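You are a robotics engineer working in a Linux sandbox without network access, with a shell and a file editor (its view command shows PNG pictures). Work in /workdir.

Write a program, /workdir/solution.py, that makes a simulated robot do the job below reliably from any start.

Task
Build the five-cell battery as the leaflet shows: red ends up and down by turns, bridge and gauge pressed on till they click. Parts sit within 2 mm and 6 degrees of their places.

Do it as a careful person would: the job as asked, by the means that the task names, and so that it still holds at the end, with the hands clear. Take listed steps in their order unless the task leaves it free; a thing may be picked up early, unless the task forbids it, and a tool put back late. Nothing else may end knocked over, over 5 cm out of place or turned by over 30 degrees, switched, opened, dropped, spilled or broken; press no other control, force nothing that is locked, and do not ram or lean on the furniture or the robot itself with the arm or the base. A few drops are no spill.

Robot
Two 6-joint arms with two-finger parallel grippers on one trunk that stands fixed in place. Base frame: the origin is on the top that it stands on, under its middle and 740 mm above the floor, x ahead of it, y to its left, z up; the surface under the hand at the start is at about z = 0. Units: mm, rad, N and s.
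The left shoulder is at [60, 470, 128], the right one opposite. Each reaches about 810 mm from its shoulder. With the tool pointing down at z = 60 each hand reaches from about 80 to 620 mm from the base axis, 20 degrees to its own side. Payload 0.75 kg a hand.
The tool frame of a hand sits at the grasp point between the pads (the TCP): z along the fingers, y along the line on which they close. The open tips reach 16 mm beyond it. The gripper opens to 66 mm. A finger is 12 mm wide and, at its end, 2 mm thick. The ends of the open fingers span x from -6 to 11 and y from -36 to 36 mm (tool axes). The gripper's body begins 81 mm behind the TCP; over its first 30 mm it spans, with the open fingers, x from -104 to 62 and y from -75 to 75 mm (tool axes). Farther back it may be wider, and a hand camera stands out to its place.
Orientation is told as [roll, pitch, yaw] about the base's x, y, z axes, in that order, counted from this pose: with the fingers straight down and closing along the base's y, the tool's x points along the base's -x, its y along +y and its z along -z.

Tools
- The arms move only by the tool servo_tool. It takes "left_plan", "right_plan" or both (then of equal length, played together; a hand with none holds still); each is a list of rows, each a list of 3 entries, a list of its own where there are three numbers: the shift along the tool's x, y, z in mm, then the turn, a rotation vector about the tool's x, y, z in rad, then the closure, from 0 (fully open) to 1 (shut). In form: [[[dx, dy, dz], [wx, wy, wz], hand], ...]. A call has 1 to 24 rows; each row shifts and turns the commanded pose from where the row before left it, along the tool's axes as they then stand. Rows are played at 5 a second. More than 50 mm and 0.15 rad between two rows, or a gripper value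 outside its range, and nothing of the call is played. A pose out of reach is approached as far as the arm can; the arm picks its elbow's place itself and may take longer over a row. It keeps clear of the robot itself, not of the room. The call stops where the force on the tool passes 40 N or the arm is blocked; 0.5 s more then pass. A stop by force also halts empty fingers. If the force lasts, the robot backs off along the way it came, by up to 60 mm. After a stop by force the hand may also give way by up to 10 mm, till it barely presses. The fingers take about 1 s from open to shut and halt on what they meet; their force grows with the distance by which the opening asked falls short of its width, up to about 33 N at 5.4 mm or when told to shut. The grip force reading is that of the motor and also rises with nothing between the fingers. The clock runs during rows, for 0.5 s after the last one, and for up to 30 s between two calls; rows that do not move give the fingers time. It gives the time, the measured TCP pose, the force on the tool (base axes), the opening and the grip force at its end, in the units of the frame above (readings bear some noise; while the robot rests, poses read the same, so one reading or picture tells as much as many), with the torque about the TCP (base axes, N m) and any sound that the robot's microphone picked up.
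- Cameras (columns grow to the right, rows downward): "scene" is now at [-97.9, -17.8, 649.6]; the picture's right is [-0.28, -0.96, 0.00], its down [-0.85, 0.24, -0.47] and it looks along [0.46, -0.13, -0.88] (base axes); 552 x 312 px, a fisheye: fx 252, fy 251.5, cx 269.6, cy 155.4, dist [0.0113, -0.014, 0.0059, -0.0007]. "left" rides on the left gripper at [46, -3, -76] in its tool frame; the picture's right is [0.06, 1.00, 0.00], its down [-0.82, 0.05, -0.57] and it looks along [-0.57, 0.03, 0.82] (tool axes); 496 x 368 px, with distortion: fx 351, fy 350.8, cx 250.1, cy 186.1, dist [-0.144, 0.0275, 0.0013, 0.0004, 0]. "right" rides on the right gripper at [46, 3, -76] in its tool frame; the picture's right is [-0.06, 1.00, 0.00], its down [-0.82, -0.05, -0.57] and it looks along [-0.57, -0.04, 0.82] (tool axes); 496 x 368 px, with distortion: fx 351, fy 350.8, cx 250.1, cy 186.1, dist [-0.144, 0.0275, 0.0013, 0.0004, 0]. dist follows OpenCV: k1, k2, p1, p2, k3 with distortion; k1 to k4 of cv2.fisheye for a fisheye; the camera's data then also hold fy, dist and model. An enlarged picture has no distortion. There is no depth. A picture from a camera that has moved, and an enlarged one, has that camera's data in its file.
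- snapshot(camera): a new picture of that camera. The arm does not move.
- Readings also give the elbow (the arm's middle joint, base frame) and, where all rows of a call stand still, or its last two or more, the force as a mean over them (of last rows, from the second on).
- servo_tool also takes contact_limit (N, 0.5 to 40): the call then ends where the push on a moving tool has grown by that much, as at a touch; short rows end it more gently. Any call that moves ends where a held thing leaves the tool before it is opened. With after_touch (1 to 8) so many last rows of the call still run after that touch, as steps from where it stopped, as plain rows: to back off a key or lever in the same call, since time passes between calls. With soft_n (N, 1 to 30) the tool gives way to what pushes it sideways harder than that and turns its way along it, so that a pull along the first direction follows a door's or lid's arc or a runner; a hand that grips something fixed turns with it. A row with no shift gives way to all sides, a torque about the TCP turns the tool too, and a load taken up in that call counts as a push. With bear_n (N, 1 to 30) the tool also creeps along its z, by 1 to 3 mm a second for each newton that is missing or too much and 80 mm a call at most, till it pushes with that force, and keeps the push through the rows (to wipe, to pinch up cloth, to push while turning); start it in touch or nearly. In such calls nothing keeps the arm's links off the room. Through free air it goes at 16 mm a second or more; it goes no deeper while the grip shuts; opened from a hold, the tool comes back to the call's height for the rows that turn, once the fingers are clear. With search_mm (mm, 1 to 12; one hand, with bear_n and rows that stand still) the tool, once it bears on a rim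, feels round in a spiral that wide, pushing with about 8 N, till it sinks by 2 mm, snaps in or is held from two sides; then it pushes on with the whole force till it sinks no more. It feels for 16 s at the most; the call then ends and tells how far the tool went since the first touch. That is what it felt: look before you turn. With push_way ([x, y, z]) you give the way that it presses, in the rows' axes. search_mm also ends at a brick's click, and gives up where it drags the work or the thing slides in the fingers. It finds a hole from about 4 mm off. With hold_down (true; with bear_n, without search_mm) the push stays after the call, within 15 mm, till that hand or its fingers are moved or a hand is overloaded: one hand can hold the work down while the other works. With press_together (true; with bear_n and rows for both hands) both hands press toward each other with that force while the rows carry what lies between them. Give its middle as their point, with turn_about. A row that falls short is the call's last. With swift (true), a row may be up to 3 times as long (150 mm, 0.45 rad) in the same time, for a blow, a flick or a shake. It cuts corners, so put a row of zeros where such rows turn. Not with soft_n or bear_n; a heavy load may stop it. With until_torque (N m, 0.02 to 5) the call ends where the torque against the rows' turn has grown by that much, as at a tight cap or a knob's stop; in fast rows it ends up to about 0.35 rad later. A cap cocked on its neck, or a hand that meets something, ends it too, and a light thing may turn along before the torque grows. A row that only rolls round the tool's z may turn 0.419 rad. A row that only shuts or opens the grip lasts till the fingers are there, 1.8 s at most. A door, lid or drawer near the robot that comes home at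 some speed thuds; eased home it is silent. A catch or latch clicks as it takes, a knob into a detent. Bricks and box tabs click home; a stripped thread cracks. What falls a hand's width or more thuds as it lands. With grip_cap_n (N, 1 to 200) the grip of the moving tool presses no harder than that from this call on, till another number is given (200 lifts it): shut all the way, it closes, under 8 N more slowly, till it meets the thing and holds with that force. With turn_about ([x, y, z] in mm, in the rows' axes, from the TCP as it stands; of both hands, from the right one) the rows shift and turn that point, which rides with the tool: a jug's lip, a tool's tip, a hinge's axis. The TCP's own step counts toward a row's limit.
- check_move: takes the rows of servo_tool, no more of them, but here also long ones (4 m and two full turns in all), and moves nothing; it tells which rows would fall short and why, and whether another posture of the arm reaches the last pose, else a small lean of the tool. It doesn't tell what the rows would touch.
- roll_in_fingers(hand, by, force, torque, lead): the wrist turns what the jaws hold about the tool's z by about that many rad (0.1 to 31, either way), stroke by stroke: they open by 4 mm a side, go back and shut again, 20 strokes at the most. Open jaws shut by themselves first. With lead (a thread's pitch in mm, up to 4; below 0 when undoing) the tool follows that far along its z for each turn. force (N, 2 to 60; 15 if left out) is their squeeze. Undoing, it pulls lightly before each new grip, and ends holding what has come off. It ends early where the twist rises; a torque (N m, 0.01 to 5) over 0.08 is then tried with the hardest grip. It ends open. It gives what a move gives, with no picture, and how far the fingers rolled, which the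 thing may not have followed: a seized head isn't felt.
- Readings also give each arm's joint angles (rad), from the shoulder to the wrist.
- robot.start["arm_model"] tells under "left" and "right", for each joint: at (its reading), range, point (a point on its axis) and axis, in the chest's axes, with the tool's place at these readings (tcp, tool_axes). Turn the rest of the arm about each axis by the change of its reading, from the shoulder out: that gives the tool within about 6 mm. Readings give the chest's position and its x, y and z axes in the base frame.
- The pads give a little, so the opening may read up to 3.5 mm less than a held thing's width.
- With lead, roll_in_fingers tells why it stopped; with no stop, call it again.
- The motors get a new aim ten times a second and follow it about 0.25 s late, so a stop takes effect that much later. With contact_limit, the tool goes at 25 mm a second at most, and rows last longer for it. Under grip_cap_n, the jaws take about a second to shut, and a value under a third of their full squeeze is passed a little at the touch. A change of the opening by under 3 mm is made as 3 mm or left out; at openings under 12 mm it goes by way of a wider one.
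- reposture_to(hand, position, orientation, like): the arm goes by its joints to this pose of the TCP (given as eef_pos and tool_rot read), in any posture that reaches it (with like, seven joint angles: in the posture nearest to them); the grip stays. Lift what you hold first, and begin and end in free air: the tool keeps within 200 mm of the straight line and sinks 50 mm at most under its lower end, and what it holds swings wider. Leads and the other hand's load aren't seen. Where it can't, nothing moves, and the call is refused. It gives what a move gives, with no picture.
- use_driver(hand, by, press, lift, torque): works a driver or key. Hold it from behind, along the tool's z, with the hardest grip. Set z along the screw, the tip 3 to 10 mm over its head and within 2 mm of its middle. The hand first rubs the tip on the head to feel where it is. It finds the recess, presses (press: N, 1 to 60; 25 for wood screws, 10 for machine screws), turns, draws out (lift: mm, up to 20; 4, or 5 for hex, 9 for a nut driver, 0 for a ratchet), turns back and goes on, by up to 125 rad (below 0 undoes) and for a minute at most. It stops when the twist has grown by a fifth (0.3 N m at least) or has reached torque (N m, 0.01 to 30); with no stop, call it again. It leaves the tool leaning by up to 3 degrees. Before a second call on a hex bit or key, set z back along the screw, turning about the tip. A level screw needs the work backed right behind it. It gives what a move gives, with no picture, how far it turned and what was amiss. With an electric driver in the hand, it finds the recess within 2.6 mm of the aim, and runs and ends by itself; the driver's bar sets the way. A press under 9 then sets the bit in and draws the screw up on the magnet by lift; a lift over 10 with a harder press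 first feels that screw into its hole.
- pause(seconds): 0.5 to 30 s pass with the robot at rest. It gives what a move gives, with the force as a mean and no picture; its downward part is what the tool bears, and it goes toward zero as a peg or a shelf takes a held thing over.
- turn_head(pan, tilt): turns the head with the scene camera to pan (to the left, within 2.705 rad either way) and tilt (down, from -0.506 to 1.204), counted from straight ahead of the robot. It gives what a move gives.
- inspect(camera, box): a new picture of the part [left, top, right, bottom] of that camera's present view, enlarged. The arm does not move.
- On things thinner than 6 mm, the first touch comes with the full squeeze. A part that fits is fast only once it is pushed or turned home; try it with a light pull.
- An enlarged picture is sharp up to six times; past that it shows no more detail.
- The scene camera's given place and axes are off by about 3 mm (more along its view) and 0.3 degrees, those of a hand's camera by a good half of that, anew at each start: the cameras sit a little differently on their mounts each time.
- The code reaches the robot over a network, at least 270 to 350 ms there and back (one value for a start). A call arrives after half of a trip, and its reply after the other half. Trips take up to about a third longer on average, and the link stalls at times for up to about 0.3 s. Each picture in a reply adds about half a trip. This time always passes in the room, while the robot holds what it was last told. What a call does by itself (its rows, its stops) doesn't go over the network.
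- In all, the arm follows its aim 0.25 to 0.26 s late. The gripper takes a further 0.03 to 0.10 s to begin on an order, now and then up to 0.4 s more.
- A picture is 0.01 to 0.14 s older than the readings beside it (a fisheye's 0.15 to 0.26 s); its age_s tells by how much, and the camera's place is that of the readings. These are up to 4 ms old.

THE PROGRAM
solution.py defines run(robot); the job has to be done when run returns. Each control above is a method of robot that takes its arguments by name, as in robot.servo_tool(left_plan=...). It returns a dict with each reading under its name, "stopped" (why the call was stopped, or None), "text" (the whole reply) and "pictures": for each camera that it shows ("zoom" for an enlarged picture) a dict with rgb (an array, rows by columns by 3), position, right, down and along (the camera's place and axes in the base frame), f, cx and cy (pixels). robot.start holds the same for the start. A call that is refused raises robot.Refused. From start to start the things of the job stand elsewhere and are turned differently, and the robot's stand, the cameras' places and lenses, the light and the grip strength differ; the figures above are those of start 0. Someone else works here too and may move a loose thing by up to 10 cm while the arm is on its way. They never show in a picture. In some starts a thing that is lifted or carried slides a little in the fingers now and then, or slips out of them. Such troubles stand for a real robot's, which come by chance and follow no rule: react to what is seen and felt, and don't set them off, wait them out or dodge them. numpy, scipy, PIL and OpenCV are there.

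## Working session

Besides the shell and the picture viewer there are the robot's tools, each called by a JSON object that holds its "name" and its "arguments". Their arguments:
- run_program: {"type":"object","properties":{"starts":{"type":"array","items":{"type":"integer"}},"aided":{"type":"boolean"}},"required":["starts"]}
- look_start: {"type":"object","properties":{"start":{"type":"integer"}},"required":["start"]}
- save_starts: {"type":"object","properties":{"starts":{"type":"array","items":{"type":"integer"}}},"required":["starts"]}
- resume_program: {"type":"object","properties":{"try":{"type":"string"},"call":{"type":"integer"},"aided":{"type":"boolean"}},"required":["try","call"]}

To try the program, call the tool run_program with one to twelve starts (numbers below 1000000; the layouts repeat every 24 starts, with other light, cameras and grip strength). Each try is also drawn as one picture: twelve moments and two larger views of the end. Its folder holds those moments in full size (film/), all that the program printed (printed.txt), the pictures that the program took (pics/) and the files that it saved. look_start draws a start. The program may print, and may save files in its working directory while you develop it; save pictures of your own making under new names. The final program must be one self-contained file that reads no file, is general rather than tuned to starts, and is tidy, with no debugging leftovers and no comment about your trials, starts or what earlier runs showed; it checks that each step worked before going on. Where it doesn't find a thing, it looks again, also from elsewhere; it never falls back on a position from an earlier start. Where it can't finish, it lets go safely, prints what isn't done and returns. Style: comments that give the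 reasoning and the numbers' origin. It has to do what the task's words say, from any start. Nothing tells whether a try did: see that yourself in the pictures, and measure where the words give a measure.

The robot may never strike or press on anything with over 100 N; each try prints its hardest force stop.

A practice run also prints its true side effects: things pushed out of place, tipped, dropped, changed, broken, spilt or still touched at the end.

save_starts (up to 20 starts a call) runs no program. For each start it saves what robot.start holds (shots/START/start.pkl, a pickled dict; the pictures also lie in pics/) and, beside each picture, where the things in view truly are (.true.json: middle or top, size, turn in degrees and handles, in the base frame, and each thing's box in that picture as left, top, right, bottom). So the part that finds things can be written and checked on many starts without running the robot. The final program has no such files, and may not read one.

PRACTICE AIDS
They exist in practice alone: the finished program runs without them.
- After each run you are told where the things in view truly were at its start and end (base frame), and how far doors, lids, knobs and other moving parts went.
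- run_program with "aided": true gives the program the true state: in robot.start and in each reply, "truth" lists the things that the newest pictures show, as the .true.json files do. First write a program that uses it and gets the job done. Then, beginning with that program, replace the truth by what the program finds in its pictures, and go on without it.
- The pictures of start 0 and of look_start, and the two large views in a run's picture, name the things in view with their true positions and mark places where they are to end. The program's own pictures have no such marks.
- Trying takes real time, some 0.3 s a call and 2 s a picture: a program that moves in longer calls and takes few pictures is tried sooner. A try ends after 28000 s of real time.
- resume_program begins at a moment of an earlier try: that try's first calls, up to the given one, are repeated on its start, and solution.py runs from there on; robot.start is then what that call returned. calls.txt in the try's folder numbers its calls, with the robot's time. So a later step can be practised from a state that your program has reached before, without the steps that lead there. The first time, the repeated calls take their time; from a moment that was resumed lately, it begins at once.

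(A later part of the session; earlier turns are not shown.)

```bash
cd /workdir; cat src/p1*.py src/p2*.py src/p3*.py
```

```text
"""Build the five-cell battery with the right arm.

Every thing on the bench has a model made of boxes and cylinders. Its edges are fitted to the
pictures, and one Kalman filter turns these fits into the poses of the things and into the
errors of the arm's joints and of both cameras. Each part is looked at before it is gripped,
again in the fingers, and once more in its place. Units: mm, rad, N and s.
"""
import re
from collections import namedtuple
from contextlib import contextmanager
from itertools import groupby, product
from operator import itemgetter

import cv2
import numpy as np
from scipy.signal import fftconvolve
from scipy.sparse.csgraph import dijkstra
from scipy.spatial.transform import Rotation

first = itemgetter(0)


class Trouble(Exception):
    """A step did not go as it should; the bench has to be looked over again."""


class Halted(Trouble):
    """The arm did not get to the end of a move."""


class Dropped(Trouble):
    """The part has left the fingers."""


# ---------------------------------------------------------------- poses, as 4 x 4 matrices

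def frame(rotation=np.eye(3), origin=(0, 0, 0)):
    pose = np.eye(4)
    pose[:3, :3], pose[:3, 3] = rotation, origin
    return pose


def shift(x=0, y=0, z=0):
    return frame(origin=(x, y, z))


def turn(x=0, y=0, z=0):
    return frame(cv2.Rodrigues(np.array([x, y, z], float))[0])


def inv(pose):
    return frame(pose[:3, :3].T, -pose[:3, :3].T @ pose[:3, 3])


def apply(pose, points):
    return np.asarray(points, float) @ pose[:3, :3].T + pose[:3, 3]


def step(x):
    """The pose of a twist: three shifts, then a rotation vector."""
    return shift(*x[:3]) @ turn(*x[3:])


def twist(pose):
    return np.r_[pose[:3, 3], Rotation.from_matrix(pose[:3, :3]).as_rotvec()]


def adjoint(pose):
    """Carries a small twist from the axes of `pose` into those that `pose` is given in."""
    rotation = pose[:3, :3]
    return np.block([[rotation, np.cross(pose[:3, 3], rotation.T).T], [np.zeros((3, 3)), rotation]])


def spread(sigmas, axes=np.eye(4)):
    """Covariance of a pose whose six errors are independent along `axes`, given in its own frame."""
    carry = adjoint(axes)
    return carry @ np.diag(np.square(sigmas)) @ carry.T


def level_at(pose, point):
    """The bench's axes at a point of a thing, in the thing's frame."""
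    return inv(pose) @ frame(origin=apply(pose, point))


def lifted(pose, height):
    return shift(z=height) @ pose


def circle(count):
    return np.linspace(0, 2 * np.pi, count, endpoint=False)


BALL = np.array([way / np.linalg.norm(way) for way in np.array(list(product((-1, 0, 1), repeat=3))) if way.any()])


# ---------------------------------------------------------------- shapes

TABLE, BLACK, ORANGE, PURPLE, RED, GREEN, WOOD, GREY, METAL, PAPER = range(10)
EDGE_GAP = 1.5                      # between the points at which an edge is looked for


class Prism:
    """An upright box or cylinder in its thing's frame, less its holes.

    `rims` tells which of its lower and upper rim are sharp enough to measure by.
    """

    def __init__(self, paint, middle, half, z, corner=0., holes=(), rims=(True, True)):
        self.paint, self.z, self.corner, self.holes, self.sharp = paint, z, corner, holes, rims
        self.middle, self.half = np.array(middle, float), np.array(half, float)
        self.round = corner >= max(half)

    def span(self, origin, rays):
        """Where each ray (a column) enters and leaves the prism, and through which faces."""
        a, b = (self.z[0] - origin[2]) / rays[2], (self.z[1] - origin[2]) / rays[2]
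        enter, leave = np.minimum(a, b), np.maximum(a, b)
        face_in, face_out = np.zeros((2, len(a)), int)
        start = origin[:2] - self.middle
        if self.round:
            norm = rays[0] ** 2 + rays[1] ** 2
            nearest = -(start @ rays[:2]) / norm
            square = nearest ** 2 - (start @ start - self.corner ** 2) / norm
            chord = np.sqrt(np.maximum(square, 0))
            slabs = [(np.where(square > 0, nearest - chord, np.inf), nearest + chord)]
        else:
            ends = [((-h - s) / r, (h - s) / r) for h, s, r in zip(self.half, start, rays)]
            slabs = [(np.minimum(a, b), np.maximum(a, b)) for a, b in ends]
        for face, (a, b) in enumerate(slabs, 1):
            face_in[a > enter], face_out[b < leave] = face, face
            enter, leave = np.maximum(enter, a), np.minimum(leave, b)
        return enter, leave, face_in, face_out

    def hit(self, origin, rays):
        enter, leave, face, _ = self.span(origin, rays)
        for k, hole in enumerate(self.holes, 1):
            a, b, _, wall = hole.span(origin, rays)
            inside = (a <= enter + 1e-6) & (b > enter)
            enter, face = np.where(inside, b, enter), np.where(inside, wall + 3 * k, face)
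        return np.where((enter < leave - 1e-6) & (enter > 0), enter, np.inf), face

    def outline(self, gap):
        """Points round the prism's footprint, and its direction at each."""
        if self.round:
            angle = circle(max(12, int(2 * np.pi * self.corner / gap)))
            out = np.c_[np.cos(angle), np.sin(angle)]
            return self.middle + self.corner * out, out[:, ::-1] * [-1, 1]
        points, along = [], []
        for out in np.array([(1, 0), (-1, 0), (0, 1), (0, -1)]):
            length = self.half @ abs(out[::-1]) - max(self.corner, 0.4)
            for s in np.linspace(-length, length, max(2, int(2 * length / gap))):
                points.append(self.middle + out * self.half + s * out[::-1])
                along.append(out[::-1])
        return np.array(points), np.array(along)

    def rims(self):
        """Rows of a point on a sharp rim and the rim's direction there."""
        points, along = self.outline(EDGE_GAP)
        flat = np.zeros(len(points))
        own = [np.c_[points, flat + z, along, flat] for z, sharp in zip(self.z, self.sharp) if sharp]
        return own + [rim for hole in self.holes for rim in hole.rims()]

    def uprights(self, eye):
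        """The same for a box's upright edges, or for a cylinder's outline as seen from `eye`."""
        low, high = self.z
        if high - low < 3 or (self.corner > 1 and not self.round):
            return []
        if self.round:
            sight = eye[:2] - self.middle
            wide = np.arccos(min(1, self.corner / np.hypot(*sight)))
            angle = np.arctan2(sight[1], sight[0]) + np.array([wide, -wide])
            feet = self.middle + self.corner * np.c_[np.cos(angle), np.sin(angle)]
        else:
            feet = self.middle + (self.half - 0.3 * self.corner) * list(product((1, -1), repeat=2))
        heights = np.linspace(low + 1, high - 1, int((high - low) / EDGE_GAP))
        return [np.array([(*foot, z, 0, 0, 1) for foot in feet for z in heights])]

    def moved(self, pose):
        """The same prism in a frame whose axes are parallel to its own, or opposite."""
        ends = apply(pose, [(*self.middle, z) for z in self.z])
        order = 1 if pose[2, 2] > 0 else -1
        return Prism(self.paint, ends[0, :2], self.half, ends[::order, 2], self.corner,
                     [hole.moved(pose) for hole in self.holes], self.sharp[::order])

    def distance(self, points):
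        """How far each point is from the prism, its holes filled; below 0 inside it."""
        side = abs(points[:, :2] - self.middle) - self.half + self.corner
        side = np.hypot(*np.maximum(side, 0).T) + np.minimum(side.max(1), 0) - self.corner
        up = np.maximum(self.z[0] - points[:, 2], points[:, 2] - self.z[1])
        return np.hypot(np.maximum(side, 0), np.maximum(up, 0)) + np.minimum(np.maximum(side, up), 0)


def disc(paint, middle, radius, z, **more):
    return Prism(paint, middle, (radius, radius), z, radius, **more)


class Kind:
    """The model of a thing: its prisms, the colours that betray it and the ways it can rest.

    The rare ways are believed only where they fit a picture better by a tenth. `lean` is how far it
    may be from level as it rests: a loose part may lie over a board's edge.
    """

    def __init__(self, name, colours, prisms, rests=(np.eye(4),), rare=(), lean=0.15):
        self.name, self.colours, self.prisms, self.lean = name, colours, prisms, lean
        self.rests = [(rest, 1) for rest in rests] + [(rest, 0.9) for rest in rare]
        self.rims = np.vstack([rim for prism in prisms for rim in prism.rims()])
        low = np.min([[*(p.middle - p.half), p.z[0]] for p in prisms], 0)
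        high = np.max([[*(p.middle + p.half), p.z[1]] for p in prisms], 0)
        self.corners = np.array(list(product(*zip(low, high))))
        self.middle, self.half, self.radius = (low + high) / 2, (high - low) / 2, np.linalg.norm(high - low) / 2
        self.skin = np.array([(*point, z) for p in prisms for point in p.outline(6)[0]
                              for z in np.linspace(*p.z, 2 + int((p.z[1] - p.z[0]) / 12))])

    def edges(self, eye):
        return np.vstack([self.rims] + [edge for prism in self.prisms for edge in prism.uprights(eye)])

    def distance(self, points):
        return np.min([prism.distance(points) for prism in self.prisms], 0)


# ---------------------------------------------------------------- the things, as measured in close-ups

# In the finished battery all these frames are parallel: x along the row of cells, the card on the -y side.
SOCKETS = [(24 * k, 0) for k in range(-2, 3)]
POSTS = [(-72, 0), (72, 0)]
BASE_TOP = 6                        # of the two wooden boards and of the holder's plate
BEVEL = 1.0                         # their lower edges show this far above the table
LEVEL = 1e-3
UPPER_RIM, NO_RIM = (False, True), (False, False)
UPRIGHT, OVERTURNED = np.eye(4), turn(x=np.pi)
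ON_ITS_SIDE = turn(x=np.pi / 2), turn(x=-np.pi / 2)

HOLDER = Kind("holder", [BLACK], [
    Prism(BLACK, (0, -8.1), (81.8, 29.8), (BEVEL, BASE_TOP), 5),
    Prism(BLACK, (0, 0), (62, 14), (BASE_TOP, 26), 3,
          [disc(None, at, radius, z, rims=UPPER_RIM) for radius, z in ((11, (24.6, 26)), (9.5, (BASE_TOP, 24.6)))
           for at in SOCKETS]),
    *[disc(METAL, at, 5, (BASE_TOP, 6.3), rims=UPPER_RIM) for at in SOCKETS],
    *[disc(BLACK, at, 6.4, (BASE_TOP, 48.3)) for at in POSTS],
    *[disc(BLACK, at, 3.9, (48.3, 77), rims=NO_RIM) for at in POSTS],
    *[Prism(BLACK, (x, -28), (3.2, 4), (BASE_TOP, 24.6)) for x in (-28.25, 28.25)]],
    lean=LEVEL)
CARD = Kind("card", [GREEN, BLACK], [
    Prism(GREEN, (0, 0), (28, 0.8), (-19, 19)),
    Prism(BLACK, (-15.1, -1.9), (5.9, 1.1), (2.8, 12.3)),
    Prism(BLACK, (14.5, -2.9), (5.5, 2.1), (1, 11)),
    *[Prism(METAL, (x, -2.9), (2.6, 2.1), (-5.5, 0), 2, rims=NO_RIM) for x in (-6.7, 1.2)]],
    rare=ON_ITS_SIDE)
CELL = Kind("cell", [PURPLE, RED], [
    disc(PURPLE, (0, 0), 9.1, (-31.9, 20.1)),
    disc(RED, (0, 0), 9.1, (20.1, 31.8), rims=UPPER_RIM),
    disc(METAL, (0, 0), 4.6, (31.8, 32.4), rims=UPPER_RIM),
    disc(METAL, (0, 0), 6.9, (-32.3, -31.9), rims=(True, False))],
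    (UPRIGHT, OVERTURNED, ON_ITS_SIDE[0]))
SPACER = Kind("spacer", [ORANGE], [
    Prism(ORANGE, (0, 0), (80, 14), (-4, 4), 4,
          [disc(None, at, 10, (-4, 4)) for at in SOCKETS] + [disc(None, at, 4.5, (-4, 4)) for at in POSTS])])
BRIDGE = Kind("bridge", [ORANGE, RED], [
    Prism(ORANGE, (0, 0), (81.7, 15.8), (-6.4, 7), 4),
    Prism(ORANGE, (0, 0), (19.5, 11.6), (7, 12.2), 0, [Prism(None, (0, 0), (17.4, 9.4), (7, 12.2))]),
    *[disc(paint, (x, 0), 5.85, (7, 15.1)) for paint, x in ((RED, -52), (BLACK, 52))],
    *[disc(METAL, (x, 0), 2.4, (15.1, 16.3), rims=UPPER_RIM) for x in (-52, 52)]],
    rare=(OVERTURNED, *ON_ITS_SIDE))
GAUGE = Kind("gauge", [BLACK, GREEN], [
    Prism(BLACK, (0, 0), (17, 8.85), (-8.35, 8.35), 1),
    *[Prism(GREEN, (7.06 * k, 0), (2.7, 4.55), (8.35, 8.95), rims=UPPER_RIM) for k in (-1.5, -0.5, 0.5, 1.5)]],
    (UPRIGHT, ON_ITS_SIDE[0]), (turn(x=np.pi / 4), OVERTURNED, turn(y=np.pi / 2)))
# Turned so, a part keeps its outline and differs only in its colours.
LOOK_ALIKES = {CARD: [turn(z=np.pi)], CELL: [OVERTURNED], BRIDGE: [turn(z=np.pi)], GAUGE: [OVERTURNED, *ON_ITS_SIDE]}
# Their holes repeat, so a part of them fits a picture just as well when it is off by a whole socket.
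REPEATING = HOLDER, SPACER
RACK = Kind("rack", [WOOD], [
    Prism(WOOD, (0, 0), (80, 65), (BEVEL, BASE_TOP)),
    *[Prism(GREY, (0, y), (xs[-1] + 16.5, 14), (BASE_TOP, 21.7), 4,
            [disc(None, (x, y), 10.2, (BASE_TOP, 21.7), rims=UPPER_RIM) for x in xs])
      for y, xs in ((-28, (-50, 0, 50)), (28, (-25, 25)))]],
    lean=LEVEL)
BOARD = Kind("parts board", [WOOD], [
    Prism(WOOD, (0, 0), (95, 85), (BEVEL, BASE_TOP)),
    *[Prism(GREY, (x, -67), (3.2, 4), (BASE_TOP, 20)) for x in (-68.3, -11.7)]],
    lean=LEVEL)
# The leaflet is an A3 sheet on a stand. It is known by its large drawing of the battery from above.
LEAFLET = Kind("leaflet", [ORANGE, BLACK], [
    Prism(PAPER, (0, 148.5), (210, 148.5), (-3, 0)),
    Prism(BLACK, (101.5, 46), (92.5, 34), (0, 0.1), 6, rims=UPPER_RIM),
    Prism(ORANGE, (101.5, 55), (92.5, 18), (0.1, 0.2), 4, rims=UPPER_RIM),
    Prism(BLACK, (101.5, 55), (20, 11), (0.2, 0.3), rims=UPPER_RIM)],
    (turn(x=np.radians(62)),), lean=0.03)
ARM_BASE = [Kind("arm's base", [], [disc(BLACK, (60, -470), radius, (0, top))]) for radius, top in ((110, 18), (74, 80), (52, 150))]
KEEP_OUT = Kind("zone round the base", [], [disc(BLACK, (60, -470), 110, (-50, 87))])      # as check_move tells it
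FIXTURES = ARM_BASE + [Kind("mast", [], [disc(GREY, (0, 0), 55, (0, 650))]),
                       Kind("wall", [], [Prism(PAPER, (300, -750), (600, 100), (0, 900))])]
```

```bash
cd /workdir; cat src/p4*.py src/p5*.py
```

```text
# ---------------------------------------------------------------- vision

# The paints' colours under white light, the table's taken as 1.
PALETTE = np.array([(1, 1, 1), (.25, .25, .27), (1.2, .62, .12), (.55, .35, .85), (1.1, .22, .2), (.22, .52, .27),
                    (1.05, .85, .55), (.7, .7, .72), (.95, .95, .95), (1.25, 1.18, 1.08)])
SEEN_AS = np.array([TABLE, BLACK, ORANGE, PURPLE, RED, GREEN, WOOD, TABLE, TABLE, TABLE])
Edges = namedtuple("Edges", "points pixels normals before beyond")
Fit = namedtuple("Fit", "pose information quality")
GOOD, FAIR = 0.8, 0.55              # merits: a true fit in plain view is over the first, a false one under the second
SCATTER = np.random.default_rng(0).normal(size=(40, 6))     # where a poor fit begins again, in sigmas


class Picture:
    """An enlarged picture, which is free of distortion, with its colours balanced on the table's.

    Its paints are named on a grid of samples, `pitch` pixels apart.
    """

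    def __init__(self, data, white, pitch=3):
        self.f, self.centre = data["f"], np.array([data["cx"], data["cy"]])
        self.pose, self.rgb, self.pitch = camera_pose(data), data["rgb"], pitch
        self.size = np.array(self.rgb.shape[1::-1])
        self.soft = cv2.GaussianBlur(self.rgb.astype(np.float32), (0, 0), 0.8) / np.float32(white)
        self.paints = name_paints(self.soft[::pitch, ::pitch].copy())
        self.samples = np.indices(self.paints.shape)[::-1].reshape(2, -1).T * pitch
        self.hidden = np.zeros(self.paints.shape, np.uint8)

    def hide(self, corners):
        """Mark what lies behind a convex piece of the robot."""
        if (corners[:, 2] > 5).sum() > 2:
            outline = cv2.convexHull(np.int32(self.pixels(corners[corners[:, 2] > 5]) / self.pitch * 16))
            cv2.fillConvexPoly(self.hidden, outline, 1, shift=4)

    def pixels(self, points):
        return points[..., :2] / np.maximum(points[..., 2:], 1) * self.f + self.centre

    def rays(self, pixels):
        return np.c_[(pixels - self.centre) / self.f, np.ones(len(pixels))]

    def shows(self, pixels):
        inside = ((pixels > 4) & (pixels < self.size - 5)).all(1)
        column, row = np.clip(pixels / self.pitch + 0.5, 0, np.array(self.hidden.shape[::-1]) - 1).astype(int).T
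        return inside & (self.hidden[row, column] == 0)


def name_paints(colours):
    """The likeliest paint of each pixel. Orange turns pink in a glare."""
    hue, saturation, value = cv2.split(cv2.cvtColor(colours, cv2.COLOR_RGB2HSV))
    tinted = (saturation > 0.2) & (saturation * value > 0.06)
    return np.select([tinted & ((hue < 13) | (hue > 330)),
                      tinted & (hue < 48) & (saturation > np.interp(hue, (20, 32), (0.3, 0.7))),
                      tinted & (hue < 56) & (value > 0.3),
                      tinted & (hue >= 56) & (hue < 175),
                      tinted & (hue > 245),
                      value < 0.5],
                     [RED, ORANGE, WOOD, GREEN, PURPLE, BLACK], TABLE)


def camera_pose(data):
    axes = np.array([data["right"], data["down"], data["along"]]).T
    return frame(Rotation.from_matrix(axes).as_matrix(), data["position"])


def cast(bodies, rays):
    """Depth, paint, face and body that each ray meets first; bodies are (kind, pose in the camera)."""
    depth = np.full(len(rays), np.inf)
    paint, face, body = np.zeros(len(rays), int), np.zeros(len(rays), int), np.full(len(rays), -1)
    unit = rays / np.linalg.norm(rays, axis=1)[:, None]
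    for n, (kind, pose) in enumerate(bodies):
        middle = apply(pose, kind.middle)
        near = np.flatnonzero(middle @ middle - (unit @ middle) ** 2 < kind.radius ** 2)
        eye, own = inv(pose)[:3, 3], (rays[near] @ pose[:3, :3]).T + 1e-12
        for k, prism in enumerate(kind.prisms if len(near) else ()):
            distance, side = prism.hit(eye, own)
            first = distance < depth[near]
            met = near[first]
            depth[met], paint[met], body[met] = distance[first], prism.paint, n
            face[met] = (n * 64 + k + 1) * 64 + side[first]
    return depth, paint, face, body


def sketch(picture, bodies):
    """The paint that each sample should show, and the number of the body there."""
    _, paint, _, body = cast(bodies, picture.rays(picture.samples))
    return SEEN_AS[paint].reshape(picture.paints.shape), body.reshape(picture.paints.shape)


def grown(mask, by):
    return cv2.dilate(np.uint8(mask), np.ones((2 * by + 1,) * 2)) > 0


def unexplained(picture, bodies):
    """The samples that show neither the robot nor the paint of one of these bodies."""
    paint, body = sketch(picture, bodies)
    free = picture.hidden == 0
    for colour in range(BLACK, GREY):
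        free &= ~(grown(paint == colour, 1) & (picture.paints == colour))
    for n, (kind, _) in enumerate(bodies):
        if kind is LEAFLET:         # its many small drawings are not in the model
            free &= body != n
    return free


def misses(picture, kind):
    """How much each sample speaks against the body's being there; a foreign paint may just lie on top of it."""
    return np.where(np.isin(picture.paints, [TABLE, WOOD, *kind.colours]), 1, 0.25)


def agreement(picture, bodies):
    """For each colour of the first body, how many samples agree with the picture and how many bear on it."""
    kind = bodies[0][0]
    paint, body = sketch(picture, bodies)
    shown, counts = picture.hidden == 0, []
    near = grown((body == 0) & (paint != TABLE), 3) & shown
    for colour in kind.colours:
        due, seen = (body == 0) & (paint == colour) & shown, picture.paints == colour
        lacking = misses(picture, kind)[due & ~grown(seen, 1)].sum()
        counts.append(((due & seen).sum(), lacking + (near & seen & ~grown(paint == colour, 1)).sum()))
    return np.array(counts)[:, 0], np.sum(counts, 1) + 1


def likeness(picture, bodies, pose):
    """The share of agreement at this pose. Each colour counts by the root of its area, so that a small one has its say."""
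    hits, total = agreement(picture, [(bodies[0][0], pose)] + bodies[1:])
    return (hits / np.sqrt(total)).sum() / np.sqrt(total).sum()


def mistaken(picture, bodies, pose):
    """Whether the colours speak clearly for the first body's lying the other way round."""
    return any(likeness(picture, bodies, pose @ turned) > likeness(picture, bodies, pose) + 0.1
               for turned in LOOK_ALIKES.get(bodies[0][0], ()))


def slide(picture, free, kind, pose, doubt):
    """Move a body across the picture, as far as `doubt` allows, to where its paints match best; with the score."""
    paint = sketch(picture, [(kind, pose)])[0]
    own = paint != TABLE
    if not own.any():
        return 0, pose
    layers = [(grown(own, 2) & ~own, -0.5 * np.isin(picture.paints, kind.colours))]
    layers += [(paint == colour, np.where(picture.paints == colour, 1, -misses(picture, kind))) for colour in kind.colours]
    score = sum(fftconvolve(np.float32(votes * free), np.float32(mask[::-1, ::-1])) for mask, votes in layers)
    moves = (np.indices(score.shape).reshape(2, -1).T - own.shape + 1)[:, ::-1] * picture.pitch
    ray = picture.rays(picture.samples[own.ravel()].mean(0)[None])
    middle = apply(inv(pose), ray * apply(pose, kind.middle)[2])
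    jacobian = slopes(picture, pose, middle[[0, 0]], np.eye(2))
    firmness = np.linalg.inv(jacobian @ doubt @ jacobian.T)
    best = np.argmax(score.ravel() - 1e6 * ((moves @ firmness * moves).sum(1) > 16))      # within four sigmas
    return score.flat[best], pose @ step(doubt @ jacobian.T @ firmness @ moves[best])


def visible_edges(picture, bodies):
    """The edge points of the first body that show, with no other edge within 2.5 px to confuse them."""
    kind, pose = bodies[0]
    edges = kind.edges(inv(pose)[:3, 3])
    points = apply(pose, edges[:, :3])
    pixels = picture.pixels(points)
    along = picture.pixels(apply(pose, edges[:, :3] + 0.1 * edges[:, 3:])) - pixels
    length = np.hypot(*along.T) + 1e-9
    normals = along[:, ::-1] * [-1, 1] / length[:, None]
    keep = np.flatnonzero(picture.shows(pixels) & (points[:, 2] > 20) & (length * points[:, 2] > 0.02 * picture.f))
    keep = keep[cast(bodies, picture.rays(pixels[keep]))[0] > points[keep, 2] - 0.3]
    probes = np.vstack([pixels[keep] + s * normals[keep] for s in (-2.5, -0.3, 0.3, 2.5)])
    _, paint, face, _ = (result.reshape(4, -1) for result in cast(bodies, picture.rays(probes)))
    plain = (paint[0] == paint[1]) & (paint[2] == paint[3]) & (face[1] != face[2])
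    plain &= (paint[1] != paint[2]) | ((face[0] == face[1]) & (face[2] == face[3]))
    keep = keep[plain]
    return Edges(edges[keep, :3], pixels[keep], normals[keep], paint[1, plain], paint[2, plain])


def find_edges(picture, edges, reach):
    """How far along its normal each edge point really lies, and how distinct it is there (0 to 1)."""
    way = np.arange(-reach - 2, reach + 2.1, 0.5)
    lines = edges.pixels[:, None] + way[None, :, None] * edges.normals[:, None]
    aside = (edges.normals[:, ::-1] * [-1.5, 1.5])[:, None]
    colour = sum(cv2.remap(picture.soft, np.float32(lines + k * aside), None, cv2.INTER_LINEAR,
                           borderMode=cv2.BORDER_REPLICATE) for k in (-1, 0, 1)) / 3
    change, way = colour[:, 2:] - colour[:, :-2], way[1:-1]
    strength = np.linalg.norm(change, axis=2)
    # Between two paints that differ clearly, the colour has to change the right way.
    expected = PALETTE[edges.beyond] - PALETTE[edges.before]
    contrast = np.linalg.norm(expected, axis=1)[:, None]
    strength[(contrast > 0.4) & (np.einsum("nkc,nc->nk", change, expected) < 0.2 * contrast * strength)] = 0
    peak = (strength[:, 1:-1] >= strength[:, :-2]) & (strength[:, 1:-1] > strength[:, 2:])
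    score = peak * np.sqrt(strength[:, 1:-1]) * np.exp(-0.5 * (way[1:-1] / (0.6 * reach)) ** 2)
    best, rows = score.argmax(1) + 1, np.arange(len(score))
    a, b, c = (strength[rows, best + k] for k in (-1, 0, 1))
    weight = np.clip((b - 0.02) / 0.09, 0, 1) * (score.max(1) > 0)      # the grain reaches 0.02
    return (way[best] + 0.25 * (a - c) / np.minimum(a - 2 * b + c, -1e-6)) * (weight > 0), weight


def slopes(picture, pose, points, normals):
    """Pixels that each point moves along its normal per unit of the body's twist."""
    seen = apply(pose, points)
    pull = np.c_[normals, -(normals * seen[:, :2]).sum(1) / seen[:, 2]] * picture.f / seen[:, 2:] @ pose[:3, :3]
    return np.c_[pull, np.cross(points, pull)]


def fit_edges(picture, bodies, start, doubt, widest):
    """Fit the first body to the picture, from `start`; its listed pose is the prior, `doubt` its covariance.

    The quality is the share of its edges, by their contrast, that then lie within 1.2 px or 0.4 mm of a real one.
    """
    (kind, prior), pose, firmness = bodies[0], start, np.linalg.inv(doubt)
    for reach in np.geomspace(widest, 3, 4):
        edges = visible_edges(picture, [(kind, pose)] + bodies[1:])
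        if len(edges.points) < 12:
            return None
        offset, weight = find_edges(picture, edges, reach)
        jacobian = slopes(picture, pose, edges.points, edges.normals)
        so_far, x = twist(inv(prior) @ pose), np.zeros(6)
        for scale in reach / np.arange(1, 6):
            # Errors run alike along an edge, so each point counts as no better than half the reach.
            trust = weight / (1 + ((offset - jacobian @ x) / scale) ** 2) ** 2 / (reach / 2) ** 2
            information = jacobian.T @ (jacobian * trust[:, None])
            x = np.linalg.solve(information + firmness, jacobian.T @ (trust * offset) - firmness @ so_far)
        pose = pose @ step(x)
    clear = np.clip(np.linalg.norm(PALETTE[edges.beyond] - PALETTE[edges.before], axis=1) / 0.4, 0.1, 1)
    met = (abs(offset - jacobian @ x) < max(1.2, 0.4 * picture.f / pose[2, 3])) & (weight > 0.1)
    return Fit(pose, information, clear[met].sum() / (clear.sum() + 2))


def rated_fit(picture, bodies, start, doubt, widest):
    """An edge fit, after its merit: 1 where all its edges and all its colours agree with the picture."""
    fit = fit_edges(picture, bodies, start, doubt, widest)
    if fit is None:
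        return 0, None
    # A glare turns black as light as the table. The holder has edges enough to go by; the gauge, if nearly all are met.
    at_least = {HOLDER: fit.quality, GAUGE: 2 * fit.quality - 1.1}.get(bodies[0][0], 0)
    return (fit.quality + max(likeness(picture, bodies, fit.pose), at_least)) / 2, fit


def best_fit(picture, bodies, doubt, widest):
    """Fit the first body from its listed pose and, while that comes out poor, from elsewhere within `doubt`."""
    kind, prior = bodies[0]

    def starts():
        free, pose = unexplained(picture, bodies[1:]), prior
        for _ in range(2):
            pose = slide(picture, free, kind, pose, doubt)[1]
        yield pose
        yield from (prior @ step(jump) for jump in SCATTER @ np.linalg.cholesky(doubt).T)
        if kind is HOLDER and fit and doubt[0, 0] > 10 ** 2:        # one socket may have been taken for another
            yield from [fit.pose @ shift(*socket) for socket in SOCKETS]

    merit, fit = rated_fit(picture, bodies, prior, doubt, widest)
    tried = [picture.pixels(apply(prior, kind.corners))]
    for start in starts() if merit < GOOD else ():
        corners = picture.pixels(apply(start, kind.corners))
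        if merit < GOOD and abs(corners - tried).max((1, 2)).min() > 8:      # a fit reaches that far by itself
            tried.append(corners)
            merit, fit = max((merit, fit), rated_fit(picture, bodies, start, doubt, 10), key=first)
    moved = twist(inv(prior) @ fit.pose) if fit else np.zeros(6)
    return merit * (moved @ np.linalg.solve(doubt, moved) < 50), fit


def model_error(pose, points):
    """The covariance that no fit of these edge points gets below, as models and edges are off by 0.15 to 0.3 mm.

    From afar they are off by more. The distance is told by the size alone, so it is the worse the smaller the part that shows.
    """
    x, y, z = middle = apply(pose, points.mean(0))
    distance = np.linalg.norm(middle)
    sight = inv(pose) @ turn(z=np.arctan2(y, x)) @ turn(y=np.arccos(z / distance)) @ shift(z=distance)
    size = np.linalg.norm(apply(inv(sight), points)[:, :2].std(0))
    sigmas = np.array([0.15, 0.15, 0.3 * distance / size, 0.25 / size, 0.25 / size, 0.15 / size])
    return spread(sigmas * max(1, distance / 300), sight)


# ---------------------------------------------------------------- the arm

# The right arm's sizes and joint ranges, as robot.start["arm_model"] gives them (its third joint is fixed).
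SHOULDER, UPPER_ARM, FOREARM, WRIST = np.array([60., -470., 128.]), np.array([60., 0., 300.]), 300., 199.8
# The ranges are cut by 0.1 rad to leave room for corrections. The elbow and the wrist's bend keep
# off their singularities, at 0.2 and 0 rad, near which the arm does not follow its aim.
LOWEST, HIGHEST = np.array([-2.95, -1.7, 0.7, -2.95, 0.3, -2.95]), np.array([2.95, 1.12, 3.0, 2.95, 2.1, 2.95])
DOWN = turn(y=np.pi)                # the tool's axes when its roll, pitch and yaw are 0
WIDE = 66.                          # the gripper's full opening


def links(joints):
    """The frames after the six joints, the last of them moved out to the TCP."""
    waist = frame(origin=SHOULDER) @ turn(z=joints[0])
    upper = waist @ turn(y=joints[1])
    fore = upper @ shift(*UPPER_ARM) @ turn(y=joints[2])
    rolled = fore @ shift(z=FOREARM) @ turn(z=joints[3])
    bent = rolled @ turn(y=joints[4])
    return waist, upper, fore, rolled, bent, bent @ turn(z=joints[5]) @ shift(z=WRIST)


def tool_pose(joints):
    return links(joints)[-1]


def tool_slopes(joints):
    """The tool's twist per radian of each joint."""
    frames = links(joints)
    return np.array([adjoint(inv(frames[-1]) @ link)[:, axis] for link, axis in zip(frames, (5, 4, 4, 5, 4, 5))]).T


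def joints_for(tool):
    """The elbow-up joint angles for a pose of the tool, or for many; beyond its reach the arm is stretched toward it."""
    x, y, z = np.moveaxis(tool[..., :3, 3] - WRIST * tool[..., :3, 2] - SHOULDER, -1, 0)
    upper, crook = np.linalg.norm(UPPER_ARM), np.arctan2(UPPER_ARM[0], UPPER_ARM[2])
    bend = np.arccos(np.clip((x ** 2 + y ** 2 + z ** 2 - upper ** 2 - FOREARM ** 2) / (2 * upper * FOREARM), -1, 1))
    lean = np.arctan2(np.hypot(x, y), z) - np.arctan2(FOREARM * np.sin(bend), upper + FOREARM * np.cos(bend))
    waist, pitch = np.arctan2(y, x), lean + bend
    along = np.stack([np.sin(pitch) * np.cos(waist), np.sin(pitch) * np.sin(waist), np.cos(pitch)], -1)
    side = np.stack([-np.sin(waist), np.cos(waist), 0 * waist], -1)
    rest = np.stack([np.cross(side, along), side, along], -2) @ tool[..., :3, :3]      # the tool in the forearm's axes
    return np.stack([waist, lean - crook, bend + crook, np.arctan2(rest[..., 1, 2], rest[..., 0, 2]),
                     np.arccos(np.clip(rest[..., 2, 2], -1, 1)), np.arctan2(rest[..., 2, 1], -rest[..., 2, 0])], -1)


def spare_turn(joints):
    """How far each joint is from the nearer end of its range."""
    return np.minimum(joints - LOWEST, HIGHEST - joints)


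def arch(start, goal, bulge, count=9):
    """A way from one set of joint angles to another, from whose middle the joints swerve by `bulge`."""
    shares = np.linspace(0, 1, count)
    way = start + np.outer(shares ** 2 * (3 - 2 * shares), goal - start) + np.outer(np.sin(np.pi * shares), bulge)
    return np.clip(way, np.min([LOWEST, start, goal], 0), np.max([HIGHEST, start, goal], 0))


def read_tool(reply):
    return frame(Rotation.from_euler("xyz", reply["right_tool_rot"]).as_matrix(), reply["right_eef_pos"]) @ DOWN


def stride(before, after):
    """The move between two sets of joint angles, in rows of the longest kind (50 mm, 0.15 rad) less a margin."""
    move = twist(inv(tool_pose(before)) @ tool_pose(after))
    return max(np.linalg.norm(move[:3]) / 48, np.linalg.norm(move[3:]) / 0.144)


def paced(way, pace):
    """Rows along a list of joint angles, at `pace` of the top speed, gentle at both ends."""
    gone = np.cumsum([0] + [stride(a, b) + 1e-9 for a, b in zip(way, way[1:])])
    count = int(gone[-1] / pace + 2)
    speed = np.minimum(1, np.minimum(np.arange(count) + 0.7, count - 0.3 - np.arange(count)) / 2)
    marks = np.cumsum(speed) / speed.sum() * gone[-1]
    return list(np.array([np.interp(marks, gone, joint) for joint in np.transpose(way)]).T)


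class Arm:
    """Drives the right arm by its joint readings, making up for the joints' sag and friction.

    A joint that turns comes to rest at its aim, plus its sag, less its drag in the way it turned.
    Both are learned after every free move, starting from what is usual for this arm.
    """

    def __init__(self, robot):
        self.robot, self.clicks = robot, 0
        self.load = None                # the width of what the fingers hold
        self.take(robot.start)
        self.aim, self.closure = self.joints, 0.
        self.sag, self.drag = np.zeros(6), np.array([3, 17, 11, 4, 5, 4]) * 1e-3
        self.doubt = np.array([np.diag([8e-3, 0.3 * drag]) ** 2 for drag in self.drag])

    def take(self, reply):
        self.joints, self.opening = joints_for(read_tool(reply)), reply["right_grip_width"]
        self.push = reply["right_wrist_force"][2]
        self.clicks += bool(re.search("heard:.*(snap|click)", reply["text"]))

    def row(self, before, after):
        move = twist(inv(tool_pose(before)) @ tool_pose(after))
        return [move[:3].tolist(), move[3:].tolist(), self.closure]

    def play(self, aims, **options):
        """Send joint aims as rows; a step that is too long for one row is split."""
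        way = [self.aim]
        for aim in aims:
            way.extend(np.linspace(way[-1], aim, int(1.03 * stride(way[-1], aim)) + 2)[1:])
        for part in np.array_split(np.arange(1, len(way)), (len(way) + 22) // 24):
            reply = self.robot.servo_tool(right_plan=[self.row(way[k - 1], way[k]) for k in part], **options)
            self.take(reply)
            self.aim = way[part[-1]]
            halt = reply["stopped"] or ("a pose was out of reach" if "out of reach" in reply["text"] else "")
            if halt:
                self.aim = self.joints      # the next rows count from where the arm is
                self.doubt[:, 0, 0] += 8e-3 ** 2
            if self.load and ("left the tool" in halt or self.opening < self.load - 5):
                raise Dropped("the part has left the fingers")
            if halt:
                raise Halted(halt)

    def reaches(self, tool):
        """Whether the robot, which keeps a distance from its own body, would come to this reading of the tool."""
        way = [*arch(self.aim, joints_for(tool @ shift(z=-80)), (0, -0.35, 0, 0, 0, 0)), joints_for(tool) - self.sag]
        return "fall short" not in self.robot.check_move(right_plan=[self.row(*pair) for pair in zip(way, way[1:])])["text"]

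    def follow(self, rows, opening=None, free=True, **options):
        """Move through these joint readings, one a row; `free` says that nothing is touched on the way."""
        if opening is not None:
            self.closure = 1 - float(opening) / WIDE
        trail = [self.joints] * 3 + rows
        # A joint has to be led by its whole drag as soon as it is to turn by 2 mrad.
        ways = [np.clip((row - earlier) / 2e-3, -1, 1) for row, earlier in zip(rows, trail)]
        aims = [row - self.sag + way * self.drag for row, way in zip(rows, ways)]
        self.play(aims + aims[-1:], **options)
        self.doubt[:, 0, 0] += (1e-3 + 8e-3 * min(1, np.linalg.norm(rows[-1] - trail[0]))) ** 2
        for j in np.flatnonzero(abs(ways[-1]) == 1) if free else ():
            weights = np.array([1, -ways[-1][j]])
            gain = self.doubt[j] @ weights / (weights @ self.doubt[j] @ weights + 2e-3 ** 2)
            miss = np.clip(self.joints[j] - rows[-1][j], -0.03, 0.03)       # more than that is no sag
            self.sag[j], self.drag[j] = (self.sag[j], self.drag[j]) + gain * miss
            self.doubt[j] -= np.outer(gain, weights @ self.doubt[j])

    def grip(self, opening):
        """Work the fingers alone, and wait for them."""
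        self.closure = 1 - float(opening) / WIDE
        self.play([self.aim] * 2)


def slab(*sections):
    """Corners of a solid between two rectangles, each given as z, two x and two y."""
    return np.array([(x, y, z) for z, xs, ys in sections for x, y in product(xs, ys)], float)


def finger(side, opening):
    """A finger's three pieces in the tool's frame: a wedge, thin at the tip, whose pad leans back a little."""
    sections = [(z, xs, side * (opening / 2 + np.array(ys))) for z, xs, ys in (
        (16, (-3, 8), (0, 2)), (-30, (-19, 24), (3, 23)), (-52, (-28, 33), (5, 28)), (-75, (-20, 25), (6, 28)))]
    return [slab(*pair) for pair in zip(sections, sections[1:])]


def block(xs, ys, zs):
    return slab(*[(z, xs, ys) for z in zs])


# The finger rail, the camera, the bracket opposite it and the wrist, in the tool's frame.
HAND = [block((-24, 32), (-75, 75), (-75, -104)), block((32, 62), (-11, 11), (-68, -92)),
        block((-108, -20), (-26, 26), (-98, -150)), block((-42, 42), (-42, 42), (-104, -235))]


def studded(piece, gap):
    """Points on the faces of a piece, about `gap` apart."""
    corners = piece.reshape(2, 2, 2, 3)
    counts = [2 + int(np.linalg.norm(np.diff(corners, axis=k), axis=3).max() / gap) for k in range(3)]
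    shares = [np.linspace((1, 0), (0, 1), count) for count in counts]
    outer = np.ones(counts, bool)
    outer[1:-1, 1:-1, 1:-1] = False
    return np.einsum("ai,bj,ck,ijkx->abcx", *shares, corners)[outer]
```

```bash
cd /workdir; cat src/p6*.py src/p7*.py
```

```text
# ---------------------------------------------------------------- what is known, and how well

class Node:
    """A frame that hangs on another one, or on the bench. Its error is a twist in its own axes."""

    def __init__(self, number, kind=None):
        self.slot, self.kind = slice(6 * number, 6 * number + 6), kind
        self.parent = self.local = None             # no local pose: not found yet, or lost
        self.heading = np.zeros(3)                  # the way its x pointed when it last left the fingers

    @property
    def found(self):
        return self.local is not None and (self.parent is None or self.parent.found)

    @property
    def pose(self):
        return self.parent.pose @ self.local if self.parent else self.local

    @property
    def skin(self):
        return apply(self.pose, self.kind.skin)

    def jacobian(self, size):
        rows = adjoint(inv(self.local)) @ self.parent.jacobian(size) if self.parent else np.zeros((6, size))
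        rows[:, self.slot] += np.eye(6)
        return rows

    def correct(self, error):
        if self.local is not None:
            self.local = self.local @ step(error)


class Tool(Node):
    """The true tool frame. Its errors are the six angles by which the joints differ from their readings."""
    found = True

    def __init__(self, number, arm):
        super().__init__(number)
        self.arm, self.offsets = arm, np.zeros(6)

    @property
    def joints(self):
        return self.arm.joints + self.offsets

    @property
    def pose(self):
        return tool_pose(self.joints)

    def jacobian(self, size):
        rows = np.zeros((6, size))
        rows[:, self.slot] = tool_slopes(self.joints)
        return rows

    def correct(self, error):
        self.offsets = self.offsets + error


class Belief:
    """One Kalman filter over the tool, the two cameras and all things."""

    def __init__(self, arm, kinds):
        self.tool, self.hand, self.head = Tool(0, arm), Node(1), Node(2)
        self.things = [Node(number, kind) for number, kind in enumerate(kinds, 3)]
        self.size = 6 * (3 + len(kinds))
        self.doubt = np.zeros((self.size, self.size))

    def put(self, node, parent, local, doubt):
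        """Forget all about a node, and hang it up anew."""
        node.parent, node.local = parent, local
        self.doubt[node.slot], self.doubt[:, node.slot] = 0, 0
        self.loosen(node, doubt)

    def loosen(self, node, doubt):
        self.doubt[node.slot, node.slot] += doubt

    def between(self, viewer, node):
        """The node's pose in the viewer's frame (None is the bench's), and how all errors bear on that."""
        if viewer is None:
            return node.pose, node.jacobian(self.size)
        pose = inv(viewer.pose) @ node.pose
        return pose, node.jacobian(self.size) - adjoint(inv(pose)) @ viewer.jacobian(self.size)

    def hand_over(self, node, parent):
        """From now on the node moves with this parent."""
        change = np.eye(self.size)
        node.local, change[node.slot] = self.between(parent, node)
        node.parent, self.doubt = parent, change @ self.doubt @ change.T

    def observe(self, jacobian, surprise, noise):
        gain = self.doubt @ jacobian.T @ np.linalg.inv(jacobian @ self.doubt @ jacobian.T + noise)
        keep = np.eye(self.size) - gain @ jacobian
        self.doubt = keep @ self.doubt @ keep.T + gain @ noise @ gain.T
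        for node in (self.tool, self.hand, self.head, *self.things):
            node.correct((gain @ surprise)[node.slot])

    def absorb(self, jacobian, doubt, moved, information, floor):
        """Take in an edge fit that has `moved` a pose from its prior, whose covariance was `doubt`."""
        strengths, ways = np.linalg.eigh(information)
        root = (ways * np.sqrt(np.maximum(strengths, 1e-9))).T
        alone = moved + np.linalg.solve(root.T @ root, np.linalg.solve(doubt, moved))     # without the prior's pull
        self.observe(root @ jacobian, root @ alone, np.eye(6) + root @ floor @ root.T)


# ---------------------------------------------------------------- looking

HEAD = -0.5, 1.0                    # pan and tilt that put the whole work area in the middle of the fisheye
AREA = (20, 520), (-630, 170)       # x and y between which the job's things are looked for
KINDS = [LEAFLET, BOARD, RACK, HOLDER, BRIDGE, SPACER, *[CELL] * 5, CARD, GAUGE]       # in the order of the search


def grid(xs, ys, gap, z=0):
    return np.array([(x, y, z) for x in np.arange(xs[0], xs[1] + 1, gap) for y in np.arange(ys[0], ys[1] + 1, gap)])


def in_area(point):
    return all(low < value < high for value, (low, high) in zip(point, AREA))


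def resting(kind, rest, x, y, yaw, floor):
    """The pose of a thing that rests on a level floor with its middle over x, y."""
    pose = turn(z=yaw) @ rest
    middle, lowest = apply(pose, kind.middle), apply(pose, kind.corners)[:, 2].min()
    return shift(x - middle[0], y - middle[1], 0 if kind.lean == LEVEL else floor - lowest) @ pose


def resting_doubt(kind, pose, across):
    """The covariance of such a pose."""
    return spread([across, across, 0.2 + 25 * kind.lean, kind.lean, kind.lean, 0.2], level_at(pose, kind.middle))


class Sight(Belief):
    """Finds the things with the head's camera, and keeps track of them with both cameras."""

    def __init__(self, robot, arm):
        super().__init__(arm, KINDS)
        self.robot, self.arm = robot, arm
        self.holder, self.bridge = self.things[3:5]
        robot.turn_head(pan=HEAD[0], tilt=HEAD[1])
        self.lens = {self.head: robot.snapshot(camera="scene")["pictures"]["scene"],
                     self.hand: robot.start["pictures"]["right"]}
        self.mount = inv(read_tool(robot.start)) @ camera_pose(self.lens[self.hand])
        # The errors are those that the robot's description names.
        self.doubt_joints()
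        self.put(self.hand, self.tool, self.mount, spread([1.5] * 3 + [0.004] * 3))
        self.put(self.head, None, camera_pose(self.lens[self.head]), spread([3, 3, 5] + [0.005] * 3))
        self.white, self.last_joints = {}, arm.joints

    def doubt_joints(self):
        self.put(self.tool, None, None, np.diag([0.02, 0.015, 0.015, 0.035, 0.035, 0.04]) ** 2)

    def known(self, *left_out):
        return [thing for thing in self.things if thing.found and thing not in left_out]

    def play(self, thing, by):
        """The covariance of a shift by about so many mm: between the pads, or along what the thing rests on."""
        if thing.parent is self.tool:
            return spread(by * np.array([1, 0.2, 1, 0.5 / thing.kind.radius, 0.045, 0.5 / thing.kind.radius]), inv(thing.local) @ shift(z=12))
        lean = thing.kind.lean
        return spread(by * np.array([1, 1, 2 * lean, 0.1 * lean, 0.1 * lean, 1 / thing.kind.radius]),
                      level_at(thing.pose, thing.kind.middle))

    def nudged(self, thing, by):
        self.loosen(thing, self.play(thing, by))

    def bodies(self, camera, things):
        view = inv(camera.pose)
        return [(thing.kind, view @ thing.pose) for thing in things]

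    def photograph(self, camera, points, pitch=3):
        """An enlarged picture round these points, with the robot marked in it; None if they are out of view."""
        lens, seen = self.lens[camera], apply(inv(camera.pose), points)
        size = np.array(lens["rgb"].shape[1::-1])
        aside = np.hypot(*seen[:, :2].T) + 1e-9
        angle = np.arctan2(aside, seen[:, 2])
        # Only a box is wanted, so both lenses are taken simply: the hand's lies between a pinhole and a fisheye.
        radius = angle if camera is self.head else (angle + np.tan(np.minimum(angle, 1.2))) / 2
        pixels = [lens["cx"], lens["cy"]] + seen[:, :2] * (lens["f"] * radius / aside)[:, None]
        pixels = pixels[((pixels > 0) & (pixels < size)).all(1)]
        if len(pixels) < 3:
            return None
        margin = 8 if camera is self.head else 30
        half = np.maximum(np.ptp(pixels, axis=0) / 2 + margin, size.max() / 12 if camera is self.head else size / 5)
        middle = (pixels.min(0) + pixels.max(0)) / 2
        box = np.r_[np.maximum(middle - half, 0), np.minimum(middle + half, size)]
        data = self.robot.inspect(camera="scene" if camera is self.head else "right", box=box.astype(int).tolist())["pictures"]["zoom"]
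        if camera is self.hand:     # the arm may have crept on since its last reading
            self.arm.joints = joints_for(camera_pose(data) @ inv(self.mount))
        # The joints' errors change a little with the posture: by some mrad for a radian.
        self.loosen(self.tool, np.eye(6) * (2e-3 ** 2 * np.linalg.norm(self.arm.joints - self.last_joints)))
        self.last_joints = self.arm.joints
        picture = Picture(data, self.white.get(camera, 128), pitch)
        self.hide_robot(picture, camera)
        if camera not in self.white:
            self.white[camera] = self.table_colour(picture, camera)
            hidden, picture = picture.hidden, Picture(data, self.white[camera], pitch)
            picture.hidden = hidden
        return picture

    def table_colour(self, picture, camera):
        """Most of the work area is bare table, so the median of what shows of it is the table's colour."""
        pixels = picture.pixels(apply(inv(camera.pose), grid((100, 400), (-330, 150), 8)))
        column, row = pixels[picture.shows(pixels)].astype(int).T
        return np.median(picture.rgb[row, column], axis=0)

    def hide_robot(self, picture, camera):
        view, tool = inv(camera.pose), self.tool.pose
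        pieces = [apply(tool, piece) for side in (1, -1) for piece in finger(side, self.arm.opening)]
        margin = 1.5
        if camera is self.head:
            _, upper, fore, rolled, _, _ = links(self.tool.joints)
            limbs = [upper[:3, 3], apply(upper, (0, 0, UPPER_ARM[2])), fore[:3, 3], rolled[:3, 3]]
            pieces += [apply(tool, piece) for piece in HAND]
            pieces += [np.vstack([ends[0] + 42 * BALL, ends[1] + 42 * BALL]) for ends in zip(limbs, limbs[1:])]
            for tier in ARM_BASE:
                picture.hide(apply(view, tier.skin))
            # Until the hand's camera has seen the bench, the arm's place is known only roughly.
            margin = 3 + 250 * np.sqrt(np.diag(self.doubt)[self.tool.slot].max())
        for piece in pieces:
            picture.hide(apply(view, (piece[:, None] + margin * BALL).reshape(-1, 3)))

    def measure(self, picture, camera, thing, reach=10, least=FAIR):
        """Fit a thing to a picture. True if it is about where it should be, False if not, None if it hardly shows."""
        prior, jacobian = self.between(camera, thing)
        bodies = self.bodies(camera, [thing] + self.known(thing))
        points = visible_edges(picture, bodies).points
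        if len(points) < 15 or agreement(picture, bodies)[1].sum() < 40:
            return None
        plain, floor = len(points) > len(thing.kind.rims) / 8, model_error(prior, points)
        doubt = jacobian @ self.doubt @ jacobian.T + floor
        merit, fit = best_fit(picture, bodies, doubt, reach)
        if merit < GOOD and plain and (thing.parent is self.tool or not (thing.parent or thing.kind in REPEATING)):
            # It may have slipped or been pushed. Only a clearly better fit is believed.
            play = self.play(thing, 6)
            afresh = best_fit(picture, bodies, doubt + play, 10)
            if afresh[0] > max(merit + 0.08, 0.7 if thing.parent else GOOD):
                self.loosen(thing, play)
                (merit, fit), doubt = afresh, doubt + play
        # In front of the black holder or fingers, the card's black chips tell nothing.
        if merit < least or (not (thing.kind is CARD and thing.parent) and mistaken(picture, bodies, fit.pose)):
            return False if plain else None
        # Where many edges are not met, some that are met are the wrong ones.
        floor *= (1 + 10 * max(0, 0.85 - fit.quality)) ** 2
        self.absorb(jacobian, doubt, twist(inv(prior) @ fit.pose), fit.information, floor)
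        return True

    def whole(self, thing):
        """The model of a thing together with the parts that sit in it."""
        parts = [(self.whole(part), part.local) for part in self.things if part.parent is thing and part.local is not None]
        if not parts:
            return thing.kind
        colours = dict.fromkeys(thing.kind.colours + [colour for kind, _ in parts for colour in kind.colours])
        prisms = thing.kind.prisms + [prism.moved(pose) for kind, pose in parts for prism in kind.prisms]
        return Kind(thing.kind.name, list(colours), prisms, lean=thing.kind.lean)

    def find(self, thing, camera, overview):
        """Look for a thing at every patch of its main colour that nothing known explains, the largest first."""
        kind, eye, others = self.whole(thing), camera.pose, self.bodies(camera, self.known())
        free = unexplained(overview, others)
        count, _, stats, middles = cv2.connectedComponentsWithStats(np.uint8(free & (overview.paints == kind.colours[0])))
        areas, best = stats[:, cv2.CC_STAT_AREA], (FAIR, None, None)
        for patch in sorted(range(1, count), key=lambda n: -areas[n])[:8]:
            ray = overview.rays(middles[[patch]] * overview.pitch)
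            way = eye[:3, :3] @ ray[0]
            spot = eye[:3, 3] + way * (20 - eye[2, 3]) / way[2]
            if best[0] < GOOD and areas[patch] > kind.radius / 8 and (in_area(spot) or kind is LEAFLET):
                picture = self.photograph(camera, spot + 1.4 * kind.radius * BALL)
                places = [(spot, self.floor_under(spot[None])[0])]
                behind = eye[:3, 3] + way * min(cast(others, ray)[0][0], 1e4)
                if behind[2] > 15 and kind.lean > 0.1 and in_area(behind):      # it may lie on top of what is there
                    places.append((behind + way * 9 / way[2], behind[2]))
                for place in places if picture else ():
                    best = max(best, (*self.search(kind, camera, picture, *place), picture), key=first)
        _, pose, picture = best
        if picture is not None:
            # The card's plain back does not show its top. But it topples over its long edge, which keeps its heading.
            if kind is CARD and pose[2, 1] > 0.5 and pose[:3, 0] @ thing.heading < 0:
                pose = pose @ turn(y=np.pi)
            self.put(thing, None, pose, resting_doubt(kind, pose, 20))
            if not self.measure(picture, camera, thing, 4):
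                thing.local = None
            elif kind.lean > 0.1:
                self.settle(thing)

    def search(self, kind, camera, picture, spot, floor):
        """Try every way of resting and every yaw near a spot; gives the merit and the pose of the best."""
        view, others = inv(camera.pose), self.bodies(camera, self.known())
        free = unexplained(picture, others)

        def slid(pose, across):
            score, seen = slide(picture, free, kind, view @ pose, resting_doubt(kind, pose, across))
            return score, inv(view) @ seen

        def fitted(pose, reach):
            """A fit counts for less where most of it is out of view, hidden, or explained by other things."""
            seen = view @ pose
            merit, fit = rated_fit(picture, [(kind, seen)] + others, seen, resting_doubt(kind, pose, 10), reach)
            if fit is None:
                return 0, pose
            whole, shown = (sketch(picture, [(kind, fit.pose)] + more)[1] == 0 for more in ([], others))
            share = picture.shows(picture.pixels(apply(fit.pose, kind.skin))).mean() / 0.8
            return merit * min(1, share, (shown & free).sum() / (0.65 * whole.sum() + 1)), inv(view) @ fit.pose

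        best = 0, None
        for rest, odds in kind.rests:
            if best[0] > 0.95 * odds:
                break
            yaws = circle(48 if kind.radius > 60 else 24)
            tries = [slid(resting(kind, rest, *spot[:2], yaw, floor), kind.radius / 5) for yaw in yaws]
            peaks = [this for k, this in enumerate(tries) if this[0] >= max(tries[k - 1][0], tries[k + 1 - len(yaws)][0])]
            merit, pose = max((fitted(slid(pose, 5)[1], 10) for _, pose in sorted(peaks, key=first)[-4:]), key=first)
            if kind.lean > 0.1 and 0.4 < merit < 0.9:     # it may lean on a board's edge
                pivot = frame(origin=apply(pose, kind.middle))
                leans = [pivot @ turn(0.35 * np.cos(way), 0.35 * np.sin(way)) @ inv(pivot) @ pose for way in circle(8)]
                merit, pose = max((merit + 0.02, pose), *(fitted(lean, 5) for lean in leans), key=first)
            best = max(best, (merit * odds, pose), key=first)
        if best[0] > FAIR and mistaken(picture, [(kind, view @ best[1])] + others, view @ best[1]):
            return max((fitted(best[1] @ turned, 5) for turned in LOOK_ALIKES[kind]), key=first)
        return best

    def floor_under(self, points):
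        """The height of the table, or of a board or plate, under each point."""
        floor = np.zeros(len(points))
        for board in self.known():
            if board.kind in (BOARD, RACK, HOLDER):
                plate = board.kind.prisms[0]
                floor[(abs(apply(inv(board.pose), points)[:, :2] - plate.middle) < plate.half - 1).all(1)] = BASE_TOP
        return floor

    def touches(self, thing, gap):
        """Take in that a thing touches what it seemed to be so far above. That tells its distance better than its size."""
        up = thing.pose[2, :3]
        self.observe(np.r_[up, np.cross(thing.kind.middle, up)][None] @ thing.jacobian(self.size), [-gap], np.eye(1) * 0.6 ** 2)

    def settle(self, thing):
        """A loose thing near the table or a board lies on it."""
        gap = (thing.skin[:, 2] - self.floor_under(thing.skin)).min()
        if gap < 10:
            self.touches(thing, gap)

    def check(self, thing, least=FAIR):
        """Measure a thing with the head's camera; it is lost if that shows it to be gone."""
        picture = self.photograph(self.head, thing.skin)
        verdict = picture and self.measure(picture, self.head, thing, least=least)
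        if verdict is False:
            thing.local = None
        return verdict

    def survey(self, camera, kind=None):
        """Search the camera's whole view for all that is missing, or for that of one kind."""
        missing = [thing for thing in self.things if thing.local is None and kind in (None, thing.kind)]
        overview = missing and self.photograph(camera, grid(*AREA, 30), pitch=2)
        for thing in missing if overview else ():
            self.find(thing, camera, overview)
```

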